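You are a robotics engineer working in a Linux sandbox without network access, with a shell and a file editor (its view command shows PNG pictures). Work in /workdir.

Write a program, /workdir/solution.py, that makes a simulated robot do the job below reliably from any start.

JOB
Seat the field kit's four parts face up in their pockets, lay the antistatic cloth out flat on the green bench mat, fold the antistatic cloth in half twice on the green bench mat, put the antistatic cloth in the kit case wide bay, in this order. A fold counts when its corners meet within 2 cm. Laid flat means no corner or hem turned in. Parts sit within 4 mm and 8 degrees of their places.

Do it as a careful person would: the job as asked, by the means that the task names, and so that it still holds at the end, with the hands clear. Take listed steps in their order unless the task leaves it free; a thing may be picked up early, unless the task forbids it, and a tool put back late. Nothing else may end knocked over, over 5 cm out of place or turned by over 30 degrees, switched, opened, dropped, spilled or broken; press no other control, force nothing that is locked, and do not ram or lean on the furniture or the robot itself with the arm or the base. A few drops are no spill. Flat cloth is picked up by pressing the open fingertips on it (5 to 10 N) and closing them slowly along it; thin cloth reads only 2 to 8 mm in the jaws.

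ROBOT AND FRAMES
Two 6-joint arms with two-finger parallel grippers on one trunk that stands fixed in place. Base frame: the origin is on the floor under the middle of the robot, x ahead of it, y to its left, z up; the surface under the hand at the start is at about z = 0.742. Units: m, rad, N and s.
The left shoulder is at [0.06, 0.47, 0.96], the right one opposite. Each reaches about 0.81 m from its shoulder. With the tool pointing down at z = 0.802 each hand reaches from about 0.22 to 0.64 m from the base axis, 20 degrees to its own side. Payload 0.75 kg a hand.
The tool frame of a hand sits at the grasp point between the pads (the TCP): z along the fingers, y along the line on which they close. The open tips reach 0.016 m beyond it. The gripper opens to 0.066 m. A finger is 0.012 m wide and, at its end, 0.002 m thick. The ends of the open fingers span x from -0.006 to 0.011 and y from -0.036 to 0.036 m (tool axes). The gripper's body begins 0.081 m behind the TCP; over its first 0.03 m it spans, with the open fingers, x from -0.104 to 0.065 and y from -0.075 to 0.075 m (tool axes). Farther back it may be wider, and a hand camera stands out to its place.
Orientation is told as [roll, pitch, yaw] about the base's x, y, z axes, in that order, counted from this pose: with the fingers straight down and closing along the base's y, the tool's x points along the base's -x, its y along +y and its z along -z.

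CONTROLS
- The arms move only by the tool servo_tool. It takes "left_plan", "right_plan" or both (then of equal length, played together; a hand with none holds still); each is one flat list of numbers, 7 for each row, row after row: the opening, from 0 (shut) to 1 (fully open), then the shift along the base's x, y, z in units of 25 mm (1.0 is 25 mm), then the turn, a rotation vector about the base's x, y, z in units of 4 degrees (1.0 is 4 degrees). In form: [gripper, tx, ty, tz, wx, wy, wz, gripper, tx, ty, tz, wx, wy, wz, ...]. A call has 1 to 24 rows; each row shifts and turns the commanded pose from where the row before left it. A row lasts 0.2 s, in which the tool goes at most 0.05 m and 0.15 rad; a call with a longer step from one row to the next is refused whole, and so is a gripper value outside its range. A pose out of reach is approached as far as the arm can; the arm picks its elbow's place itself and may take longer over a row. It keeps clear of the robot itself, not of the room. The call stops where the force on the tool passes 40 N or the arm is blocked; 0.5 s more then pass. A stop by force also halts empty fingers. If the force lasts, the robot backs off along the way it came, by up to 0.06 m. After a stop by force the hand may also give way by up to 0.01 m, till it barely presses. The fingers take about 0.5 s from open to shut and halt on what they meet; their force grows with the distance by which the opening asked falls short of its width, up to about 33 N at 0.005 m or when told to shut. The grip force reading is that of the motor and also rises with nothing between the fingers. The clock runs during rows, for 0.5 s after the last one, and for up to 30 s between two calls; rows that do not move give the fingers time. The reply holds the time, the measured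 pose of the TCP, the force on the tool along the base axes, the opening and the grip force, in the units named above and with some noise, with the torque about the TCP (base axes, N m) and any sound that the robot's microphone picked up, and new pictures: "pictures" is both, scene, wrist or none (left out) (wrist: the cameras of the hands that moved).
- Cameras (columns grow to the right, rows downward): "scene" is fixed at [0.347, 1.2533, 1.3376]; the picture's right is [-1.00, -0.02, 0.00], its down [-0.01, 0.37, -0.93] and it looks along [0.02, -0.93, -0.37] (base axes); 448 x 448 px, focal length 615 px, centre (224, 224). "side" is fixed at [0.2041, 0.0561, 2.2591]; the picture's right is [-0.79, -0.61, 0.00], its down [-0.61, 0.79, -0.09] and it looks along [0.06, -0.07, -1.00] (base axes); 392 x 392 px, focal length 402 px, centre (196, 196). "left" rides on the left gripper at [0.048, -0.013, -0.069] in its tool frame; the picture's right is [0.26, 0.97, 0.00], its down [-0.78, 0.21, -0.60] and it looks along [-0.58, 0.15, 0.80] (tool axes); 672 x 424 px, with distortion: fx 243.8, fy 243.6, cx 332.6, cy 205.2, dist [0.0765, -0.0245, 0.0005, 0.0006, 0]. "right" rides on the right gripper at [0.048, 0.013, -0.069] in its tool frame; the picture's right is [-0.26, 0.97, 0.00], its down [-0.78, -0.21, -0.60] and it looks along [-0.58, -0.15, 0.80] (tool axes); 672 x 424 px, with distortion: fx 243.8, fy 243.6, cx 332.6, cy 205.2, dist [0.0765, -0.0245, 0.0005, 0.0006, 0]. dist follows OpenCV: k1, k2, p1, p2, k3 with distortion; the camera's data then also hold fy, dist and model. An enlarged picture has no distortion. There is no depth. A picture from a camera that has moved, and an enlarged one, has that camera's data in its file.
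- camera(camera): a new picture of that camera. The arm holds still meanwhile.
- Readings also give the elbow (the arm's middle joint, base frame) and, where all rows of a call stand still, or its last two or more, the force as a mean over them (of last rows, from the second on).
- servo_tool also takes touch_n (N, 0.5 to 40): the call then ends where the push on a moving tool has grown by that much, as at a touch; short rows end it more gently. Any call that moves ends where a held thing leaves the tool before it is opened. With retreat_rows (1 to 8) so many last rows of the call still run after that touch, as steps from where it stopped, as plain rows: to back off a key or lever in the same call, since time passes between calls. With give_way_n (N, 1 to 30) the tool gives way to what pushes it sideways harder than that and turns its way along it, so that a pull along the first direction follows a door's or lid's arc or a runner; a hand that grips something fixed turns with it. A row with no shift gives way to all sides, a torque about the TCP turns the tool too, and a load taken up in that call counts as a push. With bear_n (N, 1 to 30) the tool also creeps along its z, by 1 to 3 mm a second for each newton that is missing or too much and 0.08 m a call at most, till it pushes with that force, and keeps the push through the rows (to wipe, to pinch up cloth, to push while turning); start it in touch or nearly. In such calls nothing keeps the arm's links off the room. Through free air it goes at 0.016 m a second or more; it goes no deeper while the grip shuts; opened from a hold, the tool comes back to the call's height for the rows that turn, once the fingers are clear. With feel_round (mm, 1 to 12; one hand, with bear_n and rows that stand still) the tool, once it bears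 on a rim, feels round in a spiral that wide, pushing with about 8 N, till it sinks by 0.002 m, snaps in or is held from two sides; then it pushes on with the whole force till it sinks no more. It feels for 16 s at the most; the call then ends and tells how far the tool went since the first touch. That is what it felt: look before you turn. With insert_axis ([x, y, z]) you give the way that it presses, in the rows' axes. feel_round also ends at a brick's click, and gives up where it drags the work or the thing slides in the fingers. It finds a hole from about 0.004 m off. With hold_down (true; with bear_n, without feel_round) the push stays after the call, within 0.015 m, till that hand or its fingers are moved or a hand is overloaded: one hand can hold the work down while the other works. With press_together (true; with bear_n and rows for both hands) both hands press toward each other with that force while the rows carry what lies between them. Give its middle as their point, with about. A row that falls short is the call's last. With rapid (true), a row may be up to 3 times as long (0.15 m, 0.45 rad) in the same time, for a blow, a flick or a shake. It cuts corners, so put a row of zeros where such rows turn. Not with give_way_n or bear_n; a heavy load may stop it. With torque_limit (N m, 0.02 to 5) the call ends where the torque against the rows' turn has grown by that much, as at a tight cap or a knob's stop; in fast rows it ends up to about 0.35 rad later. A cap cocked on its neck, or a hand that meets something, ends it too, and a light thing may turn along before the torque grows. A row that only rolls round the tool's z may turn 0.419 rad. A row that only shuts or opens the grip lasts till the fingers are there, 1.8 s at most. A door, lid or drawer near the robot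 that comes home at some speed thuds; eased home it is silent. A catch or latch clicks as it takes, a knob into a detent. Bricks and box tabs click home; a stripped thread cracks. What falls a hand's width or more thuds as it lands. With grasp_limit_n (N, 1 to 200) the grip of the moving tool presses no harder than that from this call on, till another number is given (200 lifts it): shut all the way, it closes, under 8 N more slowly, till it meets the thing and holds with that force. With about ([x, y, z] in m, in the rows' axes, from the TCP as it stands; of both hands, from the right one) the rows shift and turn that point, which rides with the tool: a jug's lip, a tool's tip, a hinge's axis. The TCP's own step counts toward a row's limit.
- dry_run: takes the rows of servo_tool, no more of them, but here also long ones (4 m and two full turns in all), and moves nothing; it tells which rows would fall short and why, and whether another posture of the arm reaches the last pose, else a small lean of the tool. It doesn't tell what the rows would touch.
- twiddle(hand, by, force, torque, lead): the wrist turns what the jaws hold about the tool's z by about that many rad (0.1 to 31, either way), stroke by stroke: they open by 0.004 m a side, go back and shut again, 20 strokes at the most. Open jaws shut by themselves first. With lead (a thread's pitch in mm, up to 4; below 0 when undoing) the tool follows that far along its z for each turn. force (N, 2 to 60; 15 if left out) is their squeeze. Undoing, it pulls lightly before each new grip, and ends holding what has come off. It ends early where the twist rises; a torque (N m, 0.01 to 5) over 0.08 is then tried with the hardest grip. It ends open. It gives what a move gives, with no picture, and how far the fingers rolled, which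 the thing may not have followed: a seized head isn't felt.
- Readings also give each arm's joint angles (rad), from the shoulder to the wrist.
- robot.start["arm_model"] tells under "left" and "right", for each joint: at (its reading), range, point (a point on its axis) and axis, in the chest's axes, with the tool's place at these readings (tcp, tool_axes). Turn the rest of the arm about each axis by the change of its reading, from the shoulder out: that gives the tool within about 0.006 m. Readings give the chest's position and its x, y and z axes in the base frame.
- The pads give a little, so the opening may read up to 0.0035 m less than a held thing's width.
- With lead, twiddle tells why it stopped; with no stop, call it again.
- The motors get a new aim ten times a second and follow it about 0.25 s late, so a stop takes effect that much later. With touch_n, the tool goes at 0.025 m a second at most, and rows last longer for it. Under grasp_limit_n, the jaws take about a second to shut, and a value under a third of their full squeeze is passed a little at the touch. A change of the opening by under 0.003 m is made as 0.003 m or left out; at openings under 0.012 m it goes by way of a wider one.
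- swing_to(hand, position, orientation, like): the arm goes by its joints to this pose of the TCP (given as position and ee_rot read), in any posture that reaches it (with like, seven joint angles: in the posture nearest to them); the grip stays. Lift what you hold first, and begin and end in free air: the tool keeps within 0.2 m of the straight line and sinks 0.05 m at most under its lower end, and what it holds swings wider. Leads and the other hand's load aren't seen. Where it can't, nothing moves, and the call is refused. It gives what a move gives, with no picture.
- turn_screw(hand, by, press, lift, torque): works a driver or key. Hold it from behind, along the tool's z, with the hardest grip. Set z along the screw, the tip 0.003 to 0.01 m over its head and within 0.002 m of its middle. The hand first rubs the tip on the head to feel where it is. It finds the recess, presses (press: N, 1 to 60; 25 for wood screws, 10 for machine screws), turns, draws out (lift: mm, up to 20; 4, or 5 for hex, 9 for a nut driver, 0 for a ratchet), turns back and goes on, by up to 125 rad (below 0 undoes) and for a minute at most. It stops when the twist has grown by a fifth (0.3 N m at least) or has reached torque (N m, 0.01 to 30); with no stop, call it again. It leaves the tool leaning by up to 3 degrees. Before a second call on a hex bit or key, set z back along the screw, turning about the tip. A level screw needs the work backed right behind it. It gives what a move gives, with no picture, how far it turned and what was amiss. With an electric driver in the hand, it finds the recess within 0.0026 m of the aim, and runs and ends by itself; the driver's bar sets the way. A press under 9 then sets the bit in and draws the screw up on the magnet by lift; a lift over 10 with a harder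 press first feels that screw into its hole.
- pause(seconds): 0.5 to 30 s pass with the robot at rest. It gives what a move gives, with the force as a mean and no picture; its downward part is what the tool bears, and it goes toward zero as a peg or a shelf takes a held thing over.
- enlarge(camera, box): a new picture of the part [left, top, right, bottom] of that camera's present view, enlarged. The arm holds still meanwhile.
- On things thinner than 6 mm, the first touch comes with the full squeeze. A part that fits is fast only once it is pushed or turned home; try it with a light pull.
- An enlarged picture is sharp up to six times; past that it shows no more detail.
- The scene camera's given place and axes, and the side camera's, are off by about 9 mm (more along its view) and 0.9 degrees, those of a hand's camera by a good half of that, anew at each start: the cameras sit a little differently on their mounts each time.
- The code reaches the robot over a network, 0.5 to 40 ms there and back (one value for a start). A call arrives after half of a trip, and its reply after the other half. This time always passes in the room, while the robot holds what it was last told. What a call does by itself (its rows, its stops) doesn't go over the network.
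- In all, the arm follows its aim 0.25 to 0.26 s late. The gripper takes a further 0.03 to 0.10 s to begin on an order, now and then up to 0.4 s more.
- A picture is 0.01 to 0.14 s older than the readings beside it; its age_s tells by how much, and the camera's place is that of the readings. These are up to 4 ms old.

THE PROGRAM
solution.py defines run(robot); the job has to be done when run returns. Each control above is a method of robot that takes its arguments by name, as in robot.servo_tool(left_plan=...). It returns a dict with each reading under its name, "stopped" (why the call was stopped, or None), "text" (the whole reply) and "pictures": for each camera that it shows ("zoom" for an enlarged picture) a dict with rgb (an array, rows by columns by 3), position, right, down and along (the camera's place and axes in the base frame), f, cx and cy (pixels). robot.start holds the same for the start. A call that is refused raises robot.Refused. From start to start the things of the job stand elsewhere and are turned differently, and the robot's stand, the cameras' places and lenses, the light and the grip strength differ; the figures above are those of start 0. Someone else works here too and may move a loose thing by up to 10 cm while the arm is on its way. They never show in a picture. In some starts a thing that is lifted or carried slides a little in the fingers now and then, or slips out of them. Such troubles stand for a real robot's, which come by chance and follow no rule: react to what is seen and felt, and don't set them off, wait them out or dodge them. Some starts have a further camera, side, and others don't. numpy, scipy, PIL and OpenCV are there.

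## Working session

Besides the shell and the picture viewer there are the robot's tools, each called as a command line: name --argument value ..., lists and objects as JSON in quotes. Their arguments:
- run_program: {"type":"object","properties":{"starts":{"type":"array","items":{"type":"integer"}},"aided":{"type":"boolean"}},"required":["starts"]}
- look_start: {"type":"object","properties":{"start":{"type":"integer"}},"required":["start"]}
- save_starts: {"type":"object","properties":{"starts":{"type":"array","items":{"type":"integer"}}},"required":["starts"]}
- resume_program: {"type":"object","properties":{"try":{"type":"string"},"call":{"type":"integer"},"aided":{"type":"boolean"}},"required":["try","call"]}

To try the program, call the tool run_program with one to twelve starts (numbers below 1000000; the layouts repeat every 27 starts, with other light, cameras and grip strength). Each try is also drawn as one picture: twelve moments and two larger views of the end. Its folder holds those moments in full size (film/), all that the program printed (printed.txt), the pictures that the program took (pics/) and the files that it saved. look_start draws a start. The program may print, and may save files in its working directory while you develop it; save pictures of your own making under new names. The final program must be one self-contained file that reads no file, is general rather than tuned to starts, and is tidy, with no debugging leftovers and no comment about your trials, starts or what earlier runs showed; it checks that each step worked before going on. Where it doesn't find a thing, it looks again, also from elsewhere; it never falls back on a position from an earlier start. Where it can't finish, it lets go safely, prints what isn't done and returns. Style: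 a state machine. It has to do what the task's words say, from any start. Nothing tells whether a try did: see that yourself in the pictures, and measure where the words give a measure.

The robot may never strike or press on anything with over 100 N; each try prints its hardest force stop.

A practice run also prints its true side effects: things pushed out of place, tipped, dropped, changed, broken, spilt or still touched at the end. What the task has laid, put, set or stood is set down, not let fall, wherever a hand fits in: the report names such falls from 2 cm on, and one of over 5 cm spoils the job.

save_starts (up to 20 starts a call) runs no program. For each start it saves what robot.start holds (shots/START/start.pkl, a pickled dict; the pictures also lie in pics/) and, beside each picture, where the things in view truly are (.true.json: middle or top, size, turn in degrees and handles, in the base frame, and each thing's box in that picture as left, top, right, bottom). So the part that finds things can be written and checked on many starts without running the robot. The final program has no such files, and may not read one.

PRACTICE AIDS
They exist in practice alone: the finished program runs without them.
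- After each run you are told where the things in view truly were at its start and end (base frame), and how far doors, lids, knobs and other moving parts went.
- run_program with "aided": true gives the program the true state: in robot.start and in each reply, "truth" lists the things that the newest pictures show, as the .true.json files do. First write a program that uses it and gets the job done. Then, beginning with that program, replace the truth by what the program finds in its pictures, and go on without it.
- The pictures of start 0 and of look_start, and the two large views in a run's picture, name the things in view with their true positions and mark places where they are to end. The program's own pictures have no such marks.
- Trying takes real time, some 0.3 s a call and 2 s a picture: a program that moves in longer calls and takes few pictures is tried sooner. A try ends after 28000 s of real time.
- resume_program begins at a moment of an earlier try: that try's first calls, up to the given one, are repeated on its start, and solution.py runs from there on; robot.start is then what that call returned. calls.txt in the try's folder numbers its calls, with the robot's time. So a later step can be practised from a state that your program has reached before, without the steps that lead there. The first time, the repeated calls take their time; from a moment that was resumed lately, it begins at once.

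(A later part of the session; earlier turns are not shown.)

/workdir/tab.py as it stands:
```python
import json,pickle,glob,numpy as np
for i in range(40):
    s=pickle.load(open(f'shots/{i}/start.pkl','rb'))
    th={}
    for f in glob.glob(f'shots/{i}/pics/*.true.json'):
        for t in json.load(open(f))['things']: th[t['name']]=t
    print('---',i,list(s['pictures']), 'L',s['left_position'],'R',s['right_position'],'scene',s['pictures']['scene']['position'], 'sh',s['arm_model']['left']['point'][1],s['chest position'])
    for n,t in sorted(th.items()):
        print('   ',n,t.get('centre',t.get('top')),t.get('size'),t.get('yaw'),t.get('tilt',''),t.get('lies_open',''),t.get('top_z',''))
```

View /workdir/v/scene0.png

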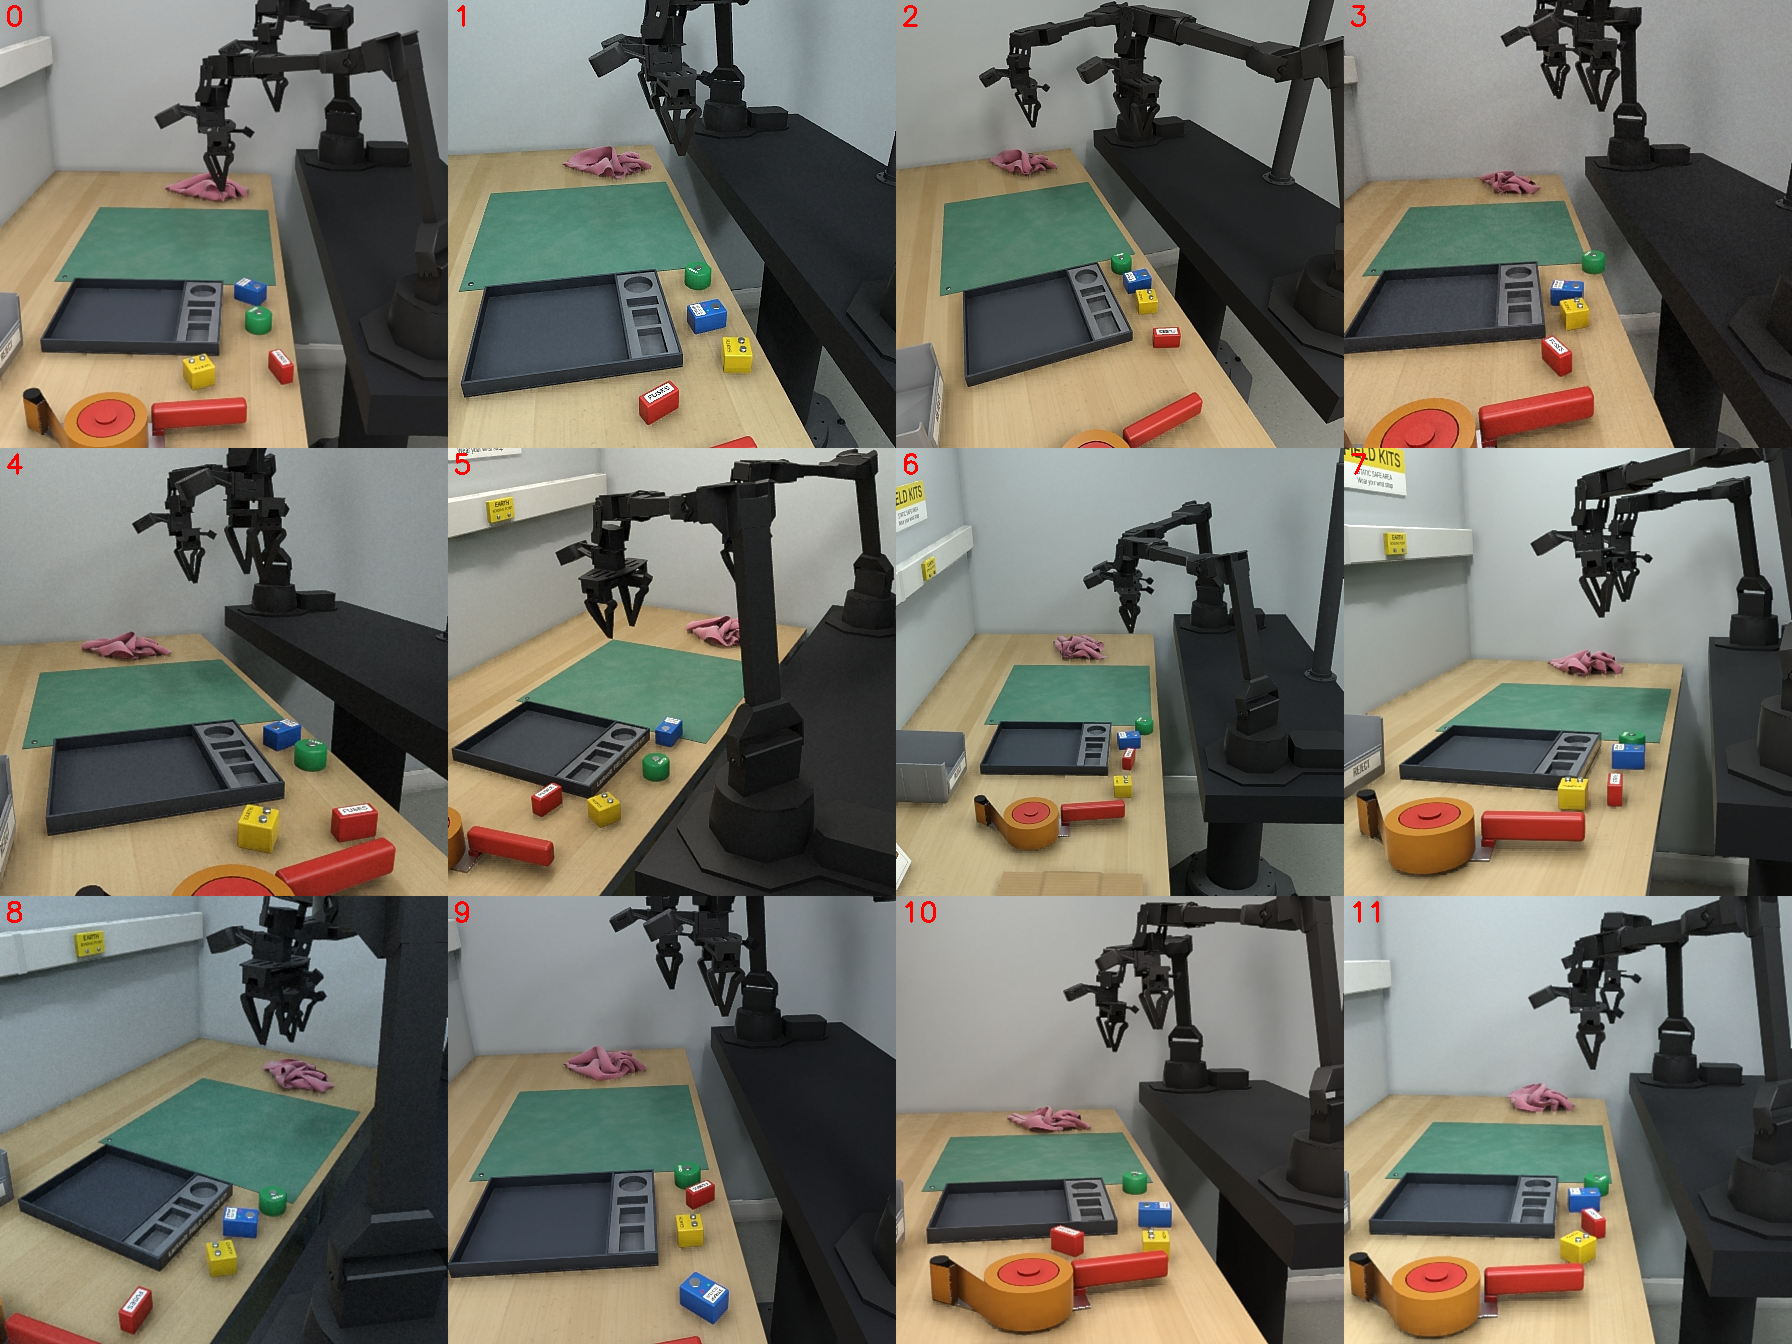

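View /workdir/v/side0.png

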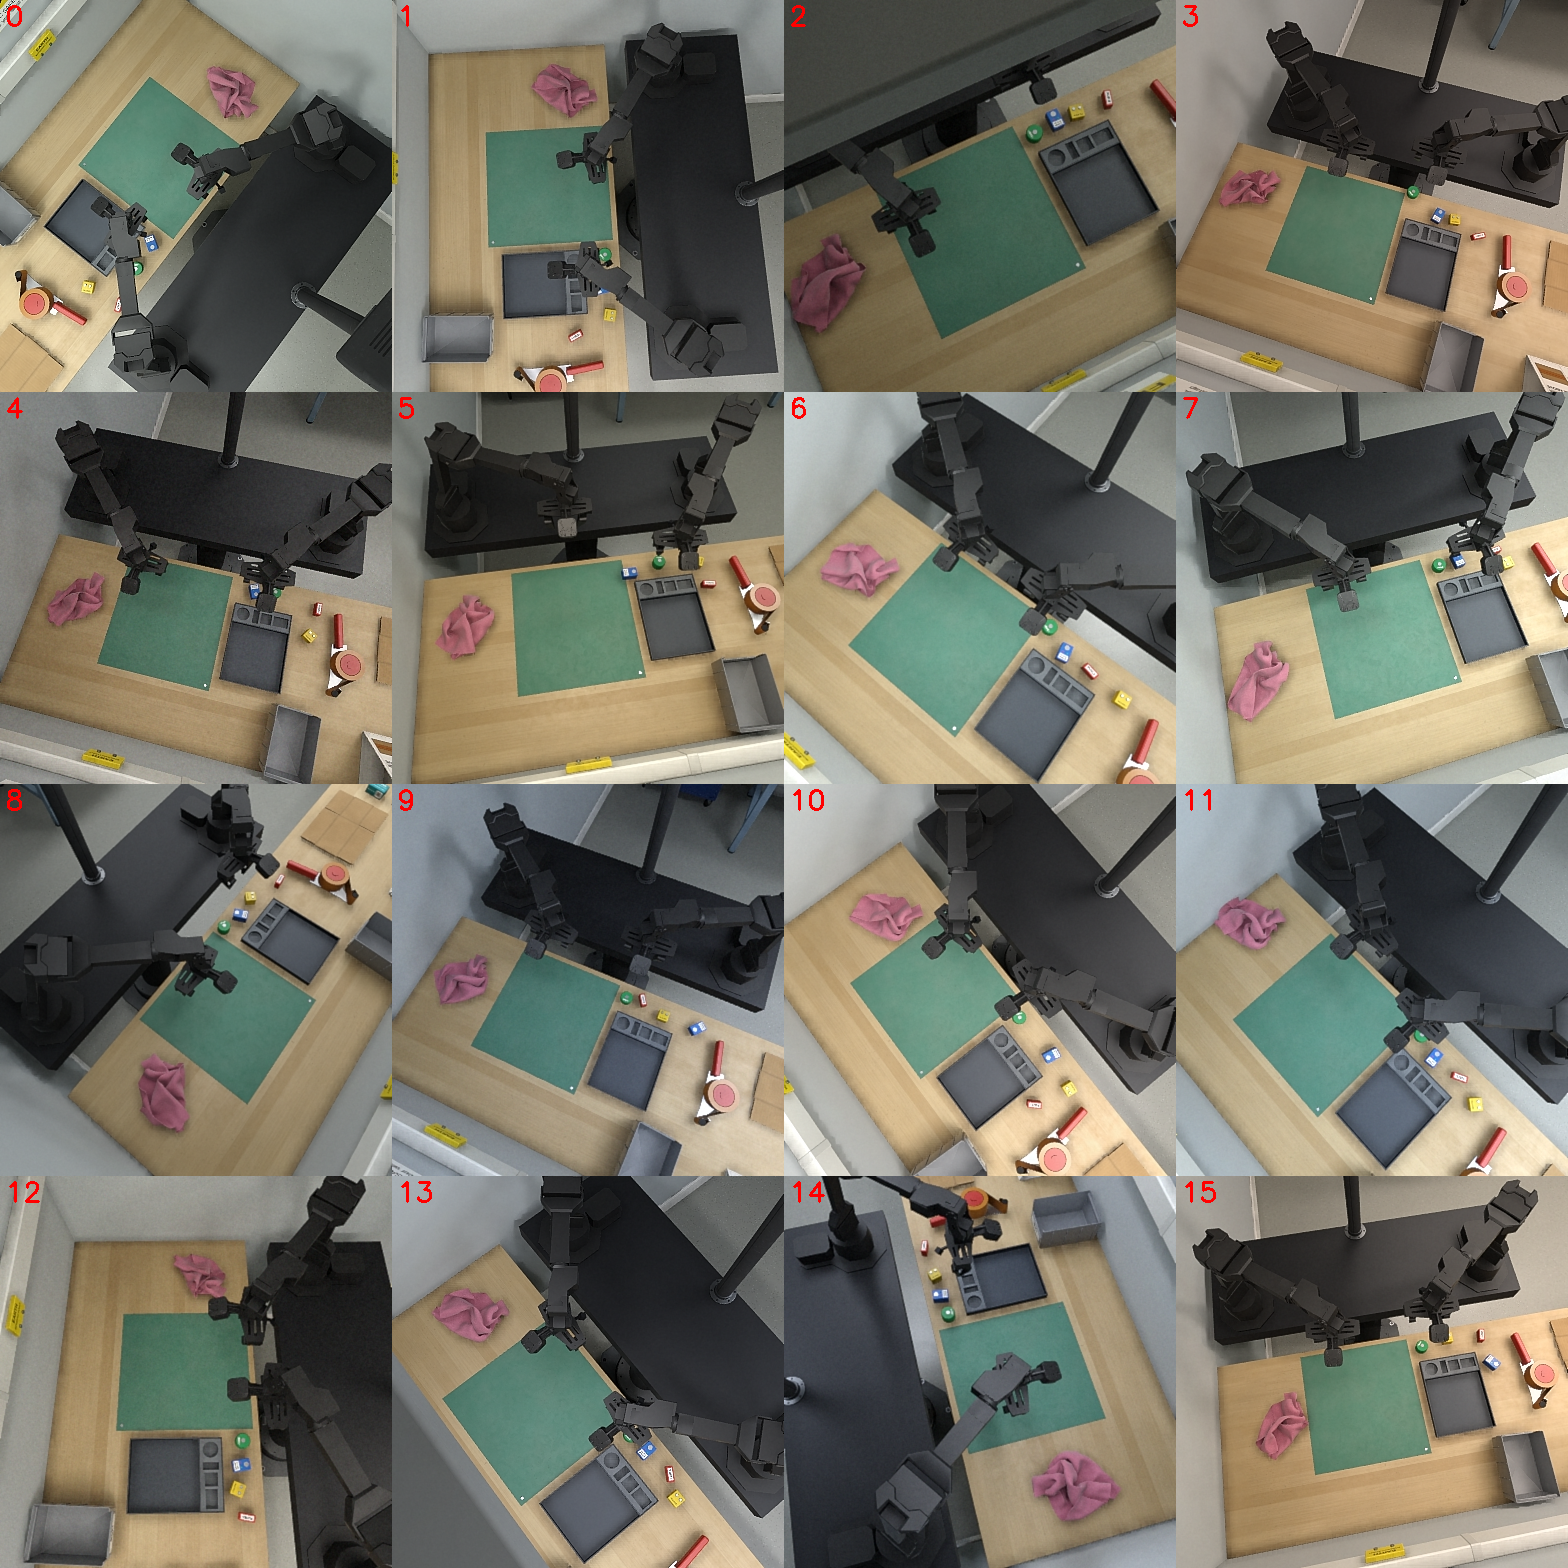

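```bash
cd /workdir; python3 tab.py | grep -e '---' | tail -13 | cut -c1-150; cat > solution.py <<'E'
import numpy as np, pickle, time, os
from scipy.spatial.transform import Rotation as Rot
R0=np.diag([-1.,1,-1])
LOG=[]
def call(robot,name,**kw):
    t=time.time()
    r=getattr(robot,name)(**kw)
    LOG.append((name,kw,r))
    print(name,{k:v for k,v in kw.items() if 'plan' not in k},'real %.2f'%(time.time()-t))
    return r
def rows(d,w,n,g=1.0,hold=0):
    return [float(x) for x in ([g,*(np.array(d)/n/0.025),*(np.array(w)/n/np.radians(4))]*n+[g,0,0,0,0,0,0]*hold)]
def show(r,h): print('   ',r['time'],r[h+'_position'],r[h+'_ee_rot'],r[h+'_force'],r[h+'_finger_gap'],r['stopped'])
def run(robot):
    print(os.getcwd(),os.listdir('.'))
    s=robot.start
    p=np.array(s['right_position'])
    tgt=np.array([0.40,-0.445,0.92])
    print('tgt',tgt)
    r=call(robot,'servo_tool',right_plan=rows(tgt-p,[0,0,0],12),left_plan=rows(np.array([0.33,0.3,0.93])-s['left_position'],[0,0,0],12)); print(r['text']); print(list(r))
    for i in range(2):
        r=call(robot,'servo_tool',right_plan=rows([0,0,0],[0,0,0],2)); show(r,'right')
    for d in ([0,0,0.003],[0,0,0.003],[0,0,-0.003],[0,0,-0.003],[0.003,0,0],[0.003,0,0],[-0.003,0,0],[-0.003,0,0],[0,0.003,0],[0,0.003,0],[0,-0.003,0],[0,-0.003,0],[0,0,0.05],[0,0,-0.05],[0.05,0,0],[-0.05,0,0]):
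        r=call(robot,'servo_tool',right_plan=rows(d,[0,0,0],2)); print(d); show(r,'right')
    r=call(robot,'camera',camera='right'); print(r['text']); print(list(r))
    r=call(robot,'enlarge',camera='right',box=[180,0,480,200]); print(r['text']); print({k:(v.shape if k=='rgb' else v) for k,v in r['pictures']['zoom'].items()})
    r=call(robot,'camera',camera='left')
    r=call(robot,'enlarge',camera='left',box=[130,0,530,260]); print(r['pictures']['zoom']['rgb'].shape)
    r=call(robot,'enlarge',camera='scene',box=[150,150,260,230]); print(r['pictures']['zoom']['rgb'].shape)
    r=call(robot,'dry_run',right_plan=rows([0.3,0.3,0],[0,0,0],3)); print(r['text']); print(list(r))
    pickle.dump(LOG,open('log.pkl','wb'))
E
```

```text
--- 27 ['scene', 'right', 'left', 'side'] L [0.4407, 0.2683, 0.9966] R [0.3401, -0.0928, 0.9731] scene [0.1921 0.919  1.1733] sh [0.06, 0.47, 0.0] [0.
--- 28 ['scene', 'right', 'left', 'side'] L [0.3559, 0.2188, 1.0298] R [0.2787, -0.0741, 1.0781] scene [0.4832 0.9054 1.2371] sh [0.06, 0.47, 0.0] [0.
--- 29 ['scene', 'right', 'left', 'side'] L [0.3283, 0.1304, 1.0403] R [0.3665, -0.199, 1.0405] scene [0.2491 0.8643 1.1642] sh [0.06, 0.47, 0.0] [-0.
--- 30 ['scene', 'right', 'left', 'side'] L [0.349, 0.0503, 1.0193] R [0.356, -0.2182, 1.0359] scene [0.6555 0.8032 1.252 ] sh [0.06, 0.47, 0.0] [-0.0
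--- 31 ['scene', 'right', 'left', 'side'] L [0.3762, 0.179, 0.9876] R [0.3368, -0.1024, 0.9955] scene [0.4854 0.9426 1.1569] sh [0.06, 0.47, 0.0] [-0.
--- 32 ['scene', 'right', 'left', 'side'] L [0.2692, 0.1066, 1.0662] R [0.3289, -0.1269, 0.9903] scene [0.4126 1.1896 1.4312] sh [0.06, 0.47, 0.0] [-0
--- 33 ['scene', 'right', 'left', 'side'] L [0.3629, 0.2069, 1.048] R [0.3163, -0.1567, 1.0289] scene [0.634  1.2744 1.1165] sh [0.06, 0.47, 0.0] [0.0
--- 34 ['scene', 'right', 'left', 'side'] L [0.3668, 0.1994, 1.0327] R [0.3374, -0.1018, 1.0221] scene [0.3939 0.8995 1.1875] sh [0.06, 0.47, 0.0] [-0
--- 35 ['scene', 'right', 'left', 'side'] L [0.3293, 0.1275, 0.9882] R [0.3366, -0.1022, 1.0165] scene [0.73   0.8378 1.3126] sh [0.06, 0.47, 0.0] [0.
--- 36 ['scene', 'right', 'left', 'side'] L [0.3393, 0.0951, 0.9888] R [0.3476, -0.2303, 1.053] scene [0.6493 0.8999 1.0876] sh [0.06, 0.47, 0.0] [0.0
--- 37 ['scene', 'right', 'left', 'side'] L [0.3763, 0.1788, 1.0016] R [0.339, -0.0961, 1.0314] scene [0.4258 0.9189 1.2611] sh [0.06, 0.47, 0.0] [0.0
--- 38 ['scene', 'right', 'left', 'side'] L [0.3759, 0.1806, 0.9796] R [0.2681, -0.1065, 1.0735] scene [0.3889 0.9467 1.0923] sh [0.06, 0.47, 0.0] [-0
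--- 39 ['scene', 'right', 'left', 'side'] L [0.3433, 0.0794, 1.0178] R [0.3239, -0.1397, 1.0553] scene [0.7667 0.8098 1.1027] sh [0.06, 0.47, 0.0] [-0
```

run_program --starts '[0]' --aided true

```text
start 0: the program ran to its end; ended at 20 s after 25 calls; force stops 0; side effects: none; picture: runs/003_start0/film.png
truly, at the start (base frame, m): strap tester middle [0.325, 0.189, 0.757], turned -122.0 degrees; earthing block middle [0.408, 0.454, 0.759], turned 27.0 degrees; fuse pack middle [0.279, 0.435, 0.757], turned 113.0 degrees; cord reel middle [0.311, 0.295, 0.756], turned -133.0 degrees; antistatic cloth middle [0.436, -0.445, 0.758], its own corners [[0.333, -0.471, 0.741], [0.387, -0.389, 0.741], [0.523, -0.493, 0.741], [0.456, -0.532, 0.767]], 24% lying open; green bench mat top [0.5, -0.09, 0.742], turned -90.0 degrees; kit case wide bay top [0.565, 0.272, 0.744], turned -90.0 degrees; kit case middle [0.528, 0.272, 0.753], turned -180.0 degrees
truly, at the end (base frame, m): strap tester middle [0.325, 0.189, 0.757], turned -122.0 degrees; earthing block middle [0.408, 0.454, 0.759], turned 27.0 degrees; fuse pack middle [0.279, 0.435, 0.757], turned 113.0 degrees; cord reel middle [0.311, 0.295, 0.756], turned -133.0 degrees; antistatic cloth middle [0.436, -0.445, 0.758], its own corners [[0.333, -0.471, 0.741], [0.387, -0.389, 0.741], [0.523, -0.493, 0.741], [0.456, -0.532, 0.767]], 24% lying open; green bench mat top [0.5, -0.09, 0.742], turned -90.0 degrees; kit case wide bay top [0.565, 0.272, 0.744], turned -90.0 degrees; kit case middle [0.528, 0.272, 0.753], turned -180.0 degrees; red tape gun middle [0.484, 0.595, 0.769], turned 8.0 degrees
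one
servo_tool {} real 0.41
[0, 0, -0.003]
    8.6 [0.3984, -0.4461, 0.9256] [0.002, 0.009, 0.002] [-0.3, 0.0, 3.3] 0.0661 None
servo_tool {} real 0.41
[0.003, 0, 0]
    9.6 [0.398, -0.446, 0.9227] [0.001, 0.018, 0.002] [-9.7, -0.3, -0.9] 0.0661 None
servo_tool {} real 0.42
[0.003, 0, 0]
    10.5 [0.4012, -0.4459, 0.9228] [0.002, 0.014, 0.002] [-10.0, -0.7, -1.3] 0.0661 None
servo_tool {} real 0.39
[-0.003, 0, 0]
    11.5 [0.4016, -0.4459, 0.9229] [0.002, 0.014, 0.002] [1.9, 0.2, -0.1] 0.0661 None
servo_tool {} real 0.54
[-0.003, 0, 0]
    12.4 [0.3993, -0.4461, 0.9212] [0.002, 0.019, 0.002] [10.9, -0.8, 0.4] 0.0661 None
servo_tool {} real 0.38
[0, 0.003, 0]
    13.4 [0.399, -0.4439, 0.9212] [0.0, 0.019, 0.003] [6.1, 0.6, -0.4] 0.0661 None
servo_tool {} real 0.40
[0, 0.003, 0]
    14.3 [0.3988, -0.4402, 0.9211] [0.0, 0.019, 0.003] [6.1, -0.6, -2.1] 0.0661 None
servo_tool {} real 0.40
[0, -0.003, 0]
    15.3 [0.399, -0.4414, 0.9212] [0.0, 0.019, 0.002] [7.8, 2.0, 0.9] 0.0661 None
servo_tool {} real 0.41
[0, -0.003, 0]
    16.2 [0.3987, -0.4446, 0.9209] [0.0, 0.019, 0.003] [7.4, 1.0, -1.2] 0.0661 None
servo_tool {} real 0.49
[0, 0, 0.05]
    17.1 [0.395, -0.4451, 0.9658] [0.0, 0.033, 0.003] [0.5, 0.7, -6.6] 0.0661 None
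servo_tool {} real 0.58
[0, 0, -0.05]
    18.1 [0.4, -0.4459, 0.9297] [0.002, 0.006, 0.004] [1.2, -0.1, 5.3] 0.0661 None
servo_tool {} real 0.43
[0.05, 0, 0]
    19.1 [0.4456, -0.4449, 0.923] [0.002, 0.014, 0.004] [-11.0, 0.4, -1.9] 0.0661 None
servo_tool {} real 0.44
[-0.05, 0, 0]
    20.0 [0.4008, -0.4463, 0.9205] [0.0, 0.026, 0.003] [11.8, 0.6, -1.0] 0.0661 None
camera {'camera': 'right'} real 0.74
taken
['stopped', 'text', 'taken', 'truth', 'pictures']
enlarge {'camera': 'right', 'box': [180, 0, 480, 200]} real 0.56
2.19 times; it has an f, cx and cy of its own
{'position': array([ 0.3545, -0.4343,  0.9909]), 'right': array([ 0.2517,  0.9678, -0.0055]), 'down': array([ 0.7913, -0.2026,  0.5768]), 'along': array([ 0.5572, -0.1496, -0.8169]), 'f': 534.6, 'cx': 341.6, 'cy': 433.6, 'age_s': 0.04, 'rgb': (422, 672, 3)}
camera {'camera': 'left'} real 0.53
enlarge {'camera': 'left', 'box': [130, 0, 530, 260]} real 0.47
(422, 672, 3)
enlarge {'camera': 'scene', 'box': [150, 150, 260, 230]} real 0.28
(448, 448, 3)
dry_run {} real 0.15
right hand would fall short: row 3 (row 3: the arm is stretched; short by 0.143 m and 0.0 rad; no clear posture reaches the last pose from here)
['stopped', 'text', 'right hand would fall short', 'truth', 'pictures']
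```

```bash
cd /workdir; ls -R runs | head -50; head -60 runs/003_start0/printed.txt; head -5 runs/003_start0/calls.txt
```

```text
runs:
003_start0

runs/003_start0:
calls.txt
film
film.png
log.pkl
pics
printed.txt
solution.py

runs/003_start0/film:
00_0s.png
01_0s.png
02_6s.png
03_6s.png
04_6s.png
05_11s.png
06_11s.png
07_17s.png
08_17s.png
09_17s.png
10_20s.png
11_20s.png

runs/003_start0/pics:
000_left.json
000_left.png
000_right.json
000_right.png
000_scene.json
000_scene.png
000_side.json
000_side.png
023_right.json
023_right.png
024_zoom.json
024_zoom.png
025_left.json
025_left.png
026_zoom.json
026_zoom.png
027_zoom.json
027_zoom.png
/workdir/runs/003_start0 ['.link', 'solution.py', 'printed.txt', 'pics']
tgt [ 0.4   -0.445  0.92 ]
servo_tool {} real 1.47
time: 3.0
left_position: [0.3301, 0.2981, 0.9305]
left_ee_rot: [0.009, 0.014, -0.003]
left_force: [10.0, -7.0, -1.2]
left_ft_torque: [0.22, 0.15, -0.02]
left_finger_gap: 0.0661
left_grasp_force: 0.1
left_joint angles: [0.567, -0.019, 0.0, 2.042, 0.002, 1.138, 0.562]
left_elbow: [0.1049, 0.4408, 1.2611]
right_position: [0.3983, -0.446, 0.926]
right_ee_rot: [0.002, 0.007, 0.0]
right_force: [0.4, 0.0, 5.0]
right_ft_torque: [0.08, 0.22, -0.07]
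right_finger_gap: 0.0661
right_grasp_force: 0.0
right_joint angles: [0.07, 0.038, 0.0, 1.986, 0.003, 1.124, 0.066]
right_elbow: [0.131, -0.4651, 1.2571]
left joints allow a turn about the tool's z of: [3.491, -2.443]
right joints allow a turn about the tool's z of: [2.967, -2.967]
chest position: [0.0, -0.0001, 0.96]
chest axes: [[1.0, 0.0, 0.0], [0.0, 1.0, 0.0], [0.0, 0.0, 1.0]]
['stopped', 'text', 'time', 'left_position', 'left_ee_rot', 'left_force', 'left_ft_torque', 'left_finger_gap', 'left_grasp_force', 'left_joint angles', 'left_elbow', 'right_position', 'right_ee_rot', 'right_force', 'right_ft_torque', 'right_finger_gap', 'right_grasp_force', 'right_joint angles', 'right_elbow', "left joints allow a turn about the tool's z of", "right joints allow a turn about the tool's z of", 'chest position', 'chest axes', 'truth', 'pictures']
servo_tool {} real 0.43
    3.9 [0.3984, -0.4461, 0.9256] [0.002, 0.007, 0.002] [0.3, -0.1, 3.8] 0.0661 None
servo_tool {} real 0.41
    4.9 [0.3985, -0.4463, 0.9256] [0.002, 0.007, 0.002] [-2.0, 0.7, 4.3] 0.0661 None
servo_tool {} real 0.42
[0, 0, 0.003]
    5.8 [0.3975, -0.4461, 0.9255] [0.002, 0.012, 0.002] [-1.3, 0.7, -0.5] 0.0661 None
servo_tool {} real 0.59
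[0, 0, 0.003]
    6.8 [0.3956, -0.4464, 0.9257] [0.002, 0.023, 0.002] [-5.1, 0.5, -4.6] 0.0661 None
servo_tool {} real 0.42
[0, 0, -0.003]
    7.7 [0.3961, -0.4463, 0.9257] [0.002, 0.019, 0.002] [-3.9, -1.1, 0.5] 0.0661 None
servo_tool {} real 0.41
[0, 0, -0.003]
    8.6 [0.3984, -0.4461, 0.9256] [0.002, 0.009, 0.002] [-0.3, 0.0, 3.3] 0.0661 None
servo_tool {} real 0.41
[0.003, 0, 0]
    9.6 [0.398, -0.446, 0.9227] [0.001, 0.018, 0.002] [-9.7, -0.3, -0.9] 0.0661 None
servo_tool {} real 0.42
[0.003, 0, 0]
    10.5 [0.4012, -0.4459, 0.9228] [0.002, 0.014, 0.002] [-10.0, -0.7, -1.3] 0.0661 None
servo_tool {} real 0.39
[-0.003, 0, 0]
    11.5 [0.4016, -0.4459, 0.9229] [0.002, 0.014, 0.002] [1.9, 0.2, -0.1] 0.0661 None
servo_tool {} real 0.54
[-0.003, 0, 0]
    12.4 [0.3993, -0.4461, 0.9212] [0.002, 0.019, 0.002] [10.9, -0.8, 0.4] 0.0661 None
servo_tool {} real 0.38
[0, 0.003, 0]
    13.4 [0.399, -0.4439, 0.9212] [0.0, 0.019, 0.003] [6.1, 0.6, -0.4] 0.0661 None
servo_tool {} real 0.40
[0, 0.003, 0]
    14.3 [0.3988, -0.4402, 0.9211] [0.0, 0.019, 0.003] [6.1, -0.6, -2.1] 0.0661 None
servo_tool {} real 0.40
1 3.0 s servo_tool
2 3.9 s servo_tool
3 4.9 s servo_tool
4 5.8 s servo_tool
5 6.8 s servo_tool
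```

```bash
cd /workdir; cat > cat_im.py <<'E'
import sys,cv2,numpy as np
# usage: out cols scale files...
out,cols,sc=sys.argv[1],int(sys.argv[2]),float(sys.argv[3])
ims=[]
for f in sys.argv[4:]:
    im=cv2.imread(f); im=cv2.resize(im,None,fx=sc,fy=sc,interpolation=cv2.INTER_AREA)
    cv2.putText(im,f.split('/')[-1][:-4],(3,14),0,0.45,(0,0,255),1); ims.append(im)
h=max(i.shape[0] for i in ims); w=max(i.shape[1] for i in ims)
ims=[cv2.copyMakeBorder(i,0,h-i.shape[0],0,w-i.shape[1],0) for i in ims]
while len(ims)%cols: ims.append(np.zeros_like(ims[0]))
cv2.imwrite(out,np.vstack([np.hstack(ims[r:r+cols]) for r in range(0,len(ims),cols)]))
E
P=runs/003_start0/pics; python3 cat_im.py v/a.png 2 1 $P/023_right.png $P/024_zoom.png $P/025_left.png $P/026_zoom.png $P/027_zoom.png
```

```text
(no output)
```

View /workdir/v/a.png

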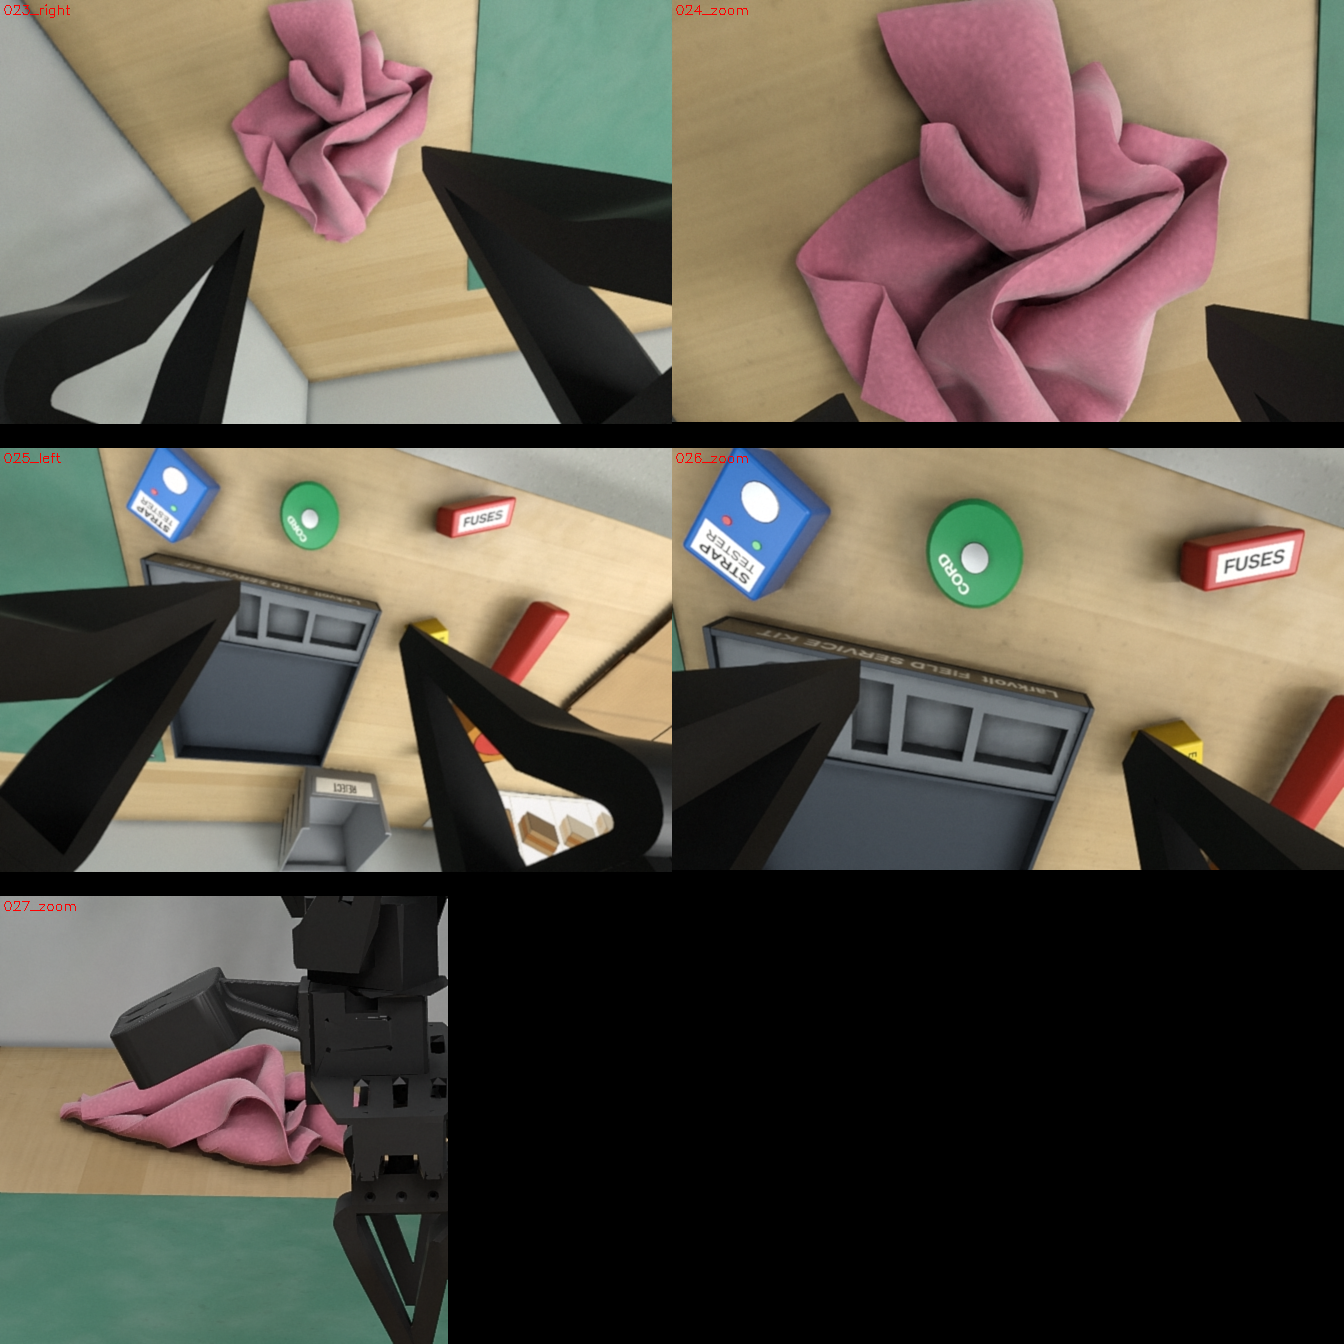

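```bash
cd /workdir
cat > lib0.py <<'E'
import numpy as np, pickle, time, cv2
from scipy.spatial.transform import Rotation as Rot
R0=np.diag([-1.,1,-1])
SH={'left':np.array([0.06,0.47,0.96]),'right':np.array([0.06,-0.47,0.96])}
def rv(v): return Rot.from_rotvec(v).as_matrix()
def tool(yaw,tilt=0.0):
    return rv([0,0,yaw])@rv([0,-tilt,0])@R0
def radial(h,p): return np.arctan2(p[1]-SH[h][1],p[0]-SH[h][0])
def need_tilt(h,p,reach=0.585):
    a=radial(h,p)
    for t in np.radians(np.arange(0,90,2)):
        if np.linalg.norm(np.array(p)-0.2*tool(a,t)[:,2]-SH[h])<reach: return t
    return t
class Bot:
    def __init__(s,robot):
        s.robot=robot; s.r=robot.start; s.log=[('start',{},robot.start)]
        s.cp={h:s.p(h) for h in SH}; s.cR={h:s.R(h) for h in SH}; s.g={h:1.0 for h in SH}
        s.truth={}; s.upd(robot.start); s.n=0
    def upd(s,r):
        for t in r.get('truth',[]) or []:
            if isinstance(t,dict): s.truth[t['name']]=t
    def p(s,h): return np.array(s.r[h+'_position'])
    def R(s,h): return Rot.from_euler('xyz',s.r[h+'_ee_rot']).as_matrix()@R0
    def call(s,name,**kw):
        r=getattr(s.robot,name)(**kw); s.n+=1
        if 'left_position' in r: s.r=r
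        s.upd(r); s.log.append((name,kw,r))
        if r['stopped']: print('   STOP',s.n,r['stopped'])
        return r
    def show(s,h,tag=''):
        r=s.r; print(s.n,tag,h,r['time'],r[h+'_position'],r[h+'_ee_rot'],'F',r[h+'_force'],'gap',r[h+'_finger_gap'],r[h+'_grasp_force'])
    def sync(s,h): s.cp[h]=s.p(h); s.cR[h]=s.R(h)
    def move(s,speed=0.2,hold=0,n=None,extra={},**goals):
        steps={}; N=1
        for h,(p,R,g) in goals.items():
            p=s.cp[h] if p is None else np.array(p,float); R=s.cR[h] if R is None else R; g=s.g[h] if g is None else g
            d=p-s.cp[h]; w=Rot.from_matrix(R@s.cR[h].T).as_rotvec()
            N=max(N,int(np.ceil(np.linalg.norm(d)/(speed*0.2))),int(np.ceil(np.linalg.norm(w)/0.14)))
            steps[h]=(d,w,s.g[h],g); s.cp[h]=p; s.cR[h]=R; s.g[h]=g
        if n: N=max(N,n)
        rows={h:[[g0+(g1-g0)*(i+1)/N,*(d/N/0.025),*(w/N/np.radians(4))] for i in range(N)]+[[g1,0,0,0,0,0,0]]*hold for h,(d,w,g0,g1) in steps.items()}
        for i in range(0,N+hold,24):
            r=s.call('servo_tool',**{h+'_plan':[float(np.clip(x,0,1)) if k==0 else float(x) for row in v[i:i+24] for k,x in enumerate(row)] for h,v in rows.items()},**extra)
            if r['stopped']:
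                for h in goals: s.sync(h)
                break
        return r
    def pic(s,c): return s.call('camera',camera=c)['pictures'][c]
    def zoom(s,c,box): return s.call('enlarge',camera=c,box=[int(b) for b in box])['pictures']['zoom']
    def zoom_at(s,c,p,size):
        cam=s.robot.start['pictures'][c]; d=np.array(p)-cam['position']; z=d@cam['along']
        u=cam['cx']+cam['f']*(d@cam['right'])/z; v=cam['cy']+cam['f']*(d@cam['down'])/z; k=cam['f']*size/2/z
        H,W=cam['rgb'].shape[:2]
        return s.zoom(c,[max(0,u-k),max(0,v-k),min(W,u+k),min(H,v+k)])
    def cloth(s):
        t=s.truth['antistatic cloth']; print('   cloth',t['own_corners'],t['lies_open'],t['top_z']); return np.array(t['own_corners'])
    def save(s): pickle.dump(s.log,open('log.pkl','wb'))
E
cat > e1.py <<'E'
def pinch(b,h,p,R,g=0.6,F=7):
    b.move(**{h:(np.array([p[0],p[1],0.742+0.016+0.03]),R,g)}); b.show(h,'above')
    r=b.move(speed=0.05,extra=dict(touch_n=4),**{h:(np.array([p[0],p[1],0.742-0.005]),R,g)}); b.show(h,'touch'); print(r['text'][-300:])
    b.pic(h)
    r=b.move(n=8,hold=2,extra=dict(bear_n=F),**{h:(None,None,0.0)}); b.show(h,'closed'); print(r['text'][-300:])
    b.sync(h)
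    b.pic(h)
def run(robot):
  b=Bot(robot)
  try:
    print(type(robot.start['truth']),robot.start['truth'])
    c=b.cloth()
    h='right'
    b.move(left=([0.3,0.45,1.0],None,None),right=([c[0][0]+0.02,c[0][1]+0.012,0.85],tool(np.radians(60)),0.6))
    pinch(b,h,c[0]+[0.02,0.012,0],tool(np.radians(60)))
    b.move(right=(b.cp[h]+[0,0,0.06],None,None),speed=0.1); b.show(h); b.pic(h); b.zoom_at('scene',b.p(h),0.4); b.cloth()
    b.move(right=([0.42,-0.42,1.0],None,None)); b.show(h); b.zoom_at('scene',b.p(h)-[0,0,0.1],0.5); b.cloth()
    b.move(right=([0.42,-0.3,1.25],tool(0.4,0.8),None),hold=3); b.show(h); b.zoom_at('scene',b.p(h)-[0,0,0.25],0.6); b.cloth(); b.pic(h)
    b.move(right=([0.42,-0.3,1.12],tool(0.4,0.8),None)); 
    b.move(right=([0.42,0.05,0.80],tool(0.9,0.6),None),speed=0.15); b.show(h); b.zoom_at('scene',[0.45,-0.1,0.75],0.6); b.zoom_at('side',[0.45,-0.1,0.75],0.7); b.cloth()
    b.move(right=([0.42,0.08,0.765],None,None),speed=0.15)
    b.move(right=(None,None,1.0),hold=2)
    b.move(right=([0.4,0.05,0.9],None,None))
    b.move(right=([0.3,-0.4,1.05],tool(0.2),None)); b.zoom_at('scene',[0.45,-0.1,0.75],0.6); b.zoom_at('side',[0.45,-0.1,0.75],0.7); b.cloth()
  finally: b.save()
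E
cat lib0.py e1.py > solution.py
```

```text
(no output)
```

run_program --starts '[0]' --aided true

```text
start 0: the program ran to its end; ended at 39 s after 24 calls; force stops 0; side effects: none; picture: runs/004_start0/film.png
truly, at the start (base frame, m): strap tester middle [0.325, 0.189, 0.757], turned -122.0 degrees; earthing block middle [0.408, 0.454, 0.759], turned 27.0 degrees; fuse pack middle [0.279, 0.435, 0.757], turned 113.0 degrees; cord reel middle [0.311, 0.295, 0.756], turned -133.0 degrees; antistatic cloth middle [0.436, -0.445, 0.758], its own corners [[0.333, -0.471, 0.741], [0.387, -0.389, 0.741], [0.523, -0.493, 0.741], [0.456, -0.532, 0.767]], 24% lying open; green bench mat top [0.5, -0.09, 0.742], turned -90.0 degrees; kit case wide bay top [0.565, 0.272, 0.744], turned -90.0 degrees; kit case middle [0.528, 0.272, 0.753], turned -180.0 degrees
truly, at the end (base frame, m): strap tester middle [0.325, 0.189, 0.757], turned -122.0 degrees; earthing block middle [0.408, 0.454, 0.759], turned 27.0 degrees; fuse pack middle [0.279, 0.435, 0.757], turned 113.0 degrees; cord reel middle [0.311, 0.295, 0.756], turned -133.0 degrees; antistatic cloth middle [0.457, -0.137, 0.753], its own corners [[0.43, 0.045, 0.749], [0.485, -0.178, 0.746], [0.505, -0.307, 0.743], [0.422, -0.152, 0.749]], 37% lying open; green bench mat top [0.5, -0.09, 0.742], turned -90.0 degrees; kit case wide bay top [0.565, 0.272, 0.744], turned -90.0 degrees; red tape gun middle [0.484, 0.595, 0.769], turned 8.0 degrees; kit case middle [0.528, 0.272, 0.753], turned -180.0 degrees
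truly, parts that move: shipping carton right bottom flap turns from 90 (shut) to 0 (open) degrees: -0 at the start, -0 to -0 on the way, -0 at the end
0.24}, {'name': 'green bench mat', 'top': [0.5, -0.09, 0.742], 'size': [0.436, 0.456], 'yaw': -90.0}, {'name': 'kit case wide bay', 'top': [0.565, 0.272, 0.744], 'size': [0.216, 0.216], 'yaw': -90.0}, {'name': 'kit case', 'centre': [0.528, 0.272, 0.753], 'size': [0.3, 0.228, 0.026], 'yaw': -180.0, 'tilt': 0, 'foot_top_z': [0.74, 0.766]}]
   cloth [[0.333, -0.471, 0.741], [0.387, -0.389, 0.741], [0.523, -0.493, 0.741], [0.456, -0.532, 0.767]] 0.24 0.803
2 above right 3.9 [0.3525, -0.4609, 0.7967] [0.023, -0.004, 1.044] F [2.3, 0.0, 4.7] gap 0.04 0.0
   STOP 3 stopped in row 6 (right hand): the force on the tool changed by as much as was asked; the commanded pose now lies on the row's line, as far along as the tool got
3 touch right 6.4 [0.3534, -0.4611, 0.7588] [0.021, -0.007, 1.044] F [-0.7, -0.5, 2.5] gap 0.04 0.0
s z of: [4.014, -1.92]
chest position: [-0.0001, -0.0, 0.96]
chest axes: [[1.0, 0.0, 0.0001], [0.0, 1.0, -0.0001], [-0.0001, 0.0001, 1.0]]
stopped in row 6 (right hand): the force on the tool changed by as much as was asked; the commanded pose now lies on the row's line, as far along as the tool got
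5 closed right 20.4 [0.3559, -0.461, 0.7582] [0.01, -0.01, 1.044] F [-0.6, 0.1, 10.2] gap 0.0023 12.0
_force: 12.0
right_joint angles: [0.021, 0.34, 0.0, 2.314, 0.031, 0.492, -1.051]
right_elbow: [0.2161, -0.4671, 1.223]
right joints allow a turn about the tool's z of: [4.014, -1.92]
chest position: [-0.0002, 0.0001, 0.96]
chest axes: [[1.0, 0.0, 0.0002], [0.0, 1.0, -0.0002], [-0.0002, 0.0002, 1.0]]
7  right 21.8 [0.3482, -0.4607, 0.8096] [0.038, 0.003, 1.044] F [0.0, -0.6, -9.2] gap 0.0017 10.8
   cloth [[0.353, -0.473, 0.756], [0.387, -0.386, 0.741], [0.522, -0.493, 0.741], [0.442, -0.528, 0.759]] 0.24 0.816
10  right 23.4 [0.415, -0.4214, 0.9919] [0.031, 0.002, 1.044] F [-5.4, -0.2, -4.2] gap 0.0017 9.9
   cloth [[0.438, -0.43, 0.951], [0.384, -0.38, 0.741], [0.517, -0.493, 0.741], [0.474, -0.478, 0.816]] 0.17 0.996
12  right 26.2 [0.4231, -0.2984, 1.2349] [-0.002, -0.759, 0.402] F [0.8, -0.2, -5.1] gap 0.0017 10.0
   cloth [[0.433, -0.292, 1.18], [0.426, -0.269, 0.912], [0.477, -0.297, 0.794], [0.386, -0.327, 0.974]] 0.1 1.235
16  right 31.4 [0.4177, 0.0426, 0.7897] [0.0, -0.58, 0.894] F [-9.0, -12.5, 3.1] gap 0.0017 9.8
   cloth [[0.422, 0.041, 0.743], [0.483, -0.193, 0.744], [0.496, -0.298, 0.745], [0.421, -0.168, 0.75]] 0.35 0.793
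   cloth [[0.43, 0.045, 0.749], [0.485, -0.178, 0.746], [0.505, -0.307, 0.743], [0.422, -0.152, 0.749]] 0.37 0.78
```

```bash
cd /workdir; P=runs/004_start0/pics; python3 cat_im.py v/a.png 4 0.75 $(ls $P/*.png | grep -v 000_); cat runs/004_start0/calls.txt | head -8
```

```text
1 3.0 s servo_tool
2 3.9 s servo_tool
3 6.4 s servo_tool
4 6.4 s camera
5 20.4 s servo_tool
6 20.4 s camera
7 21.8 s servo_tool
8 21.8 s camera
```

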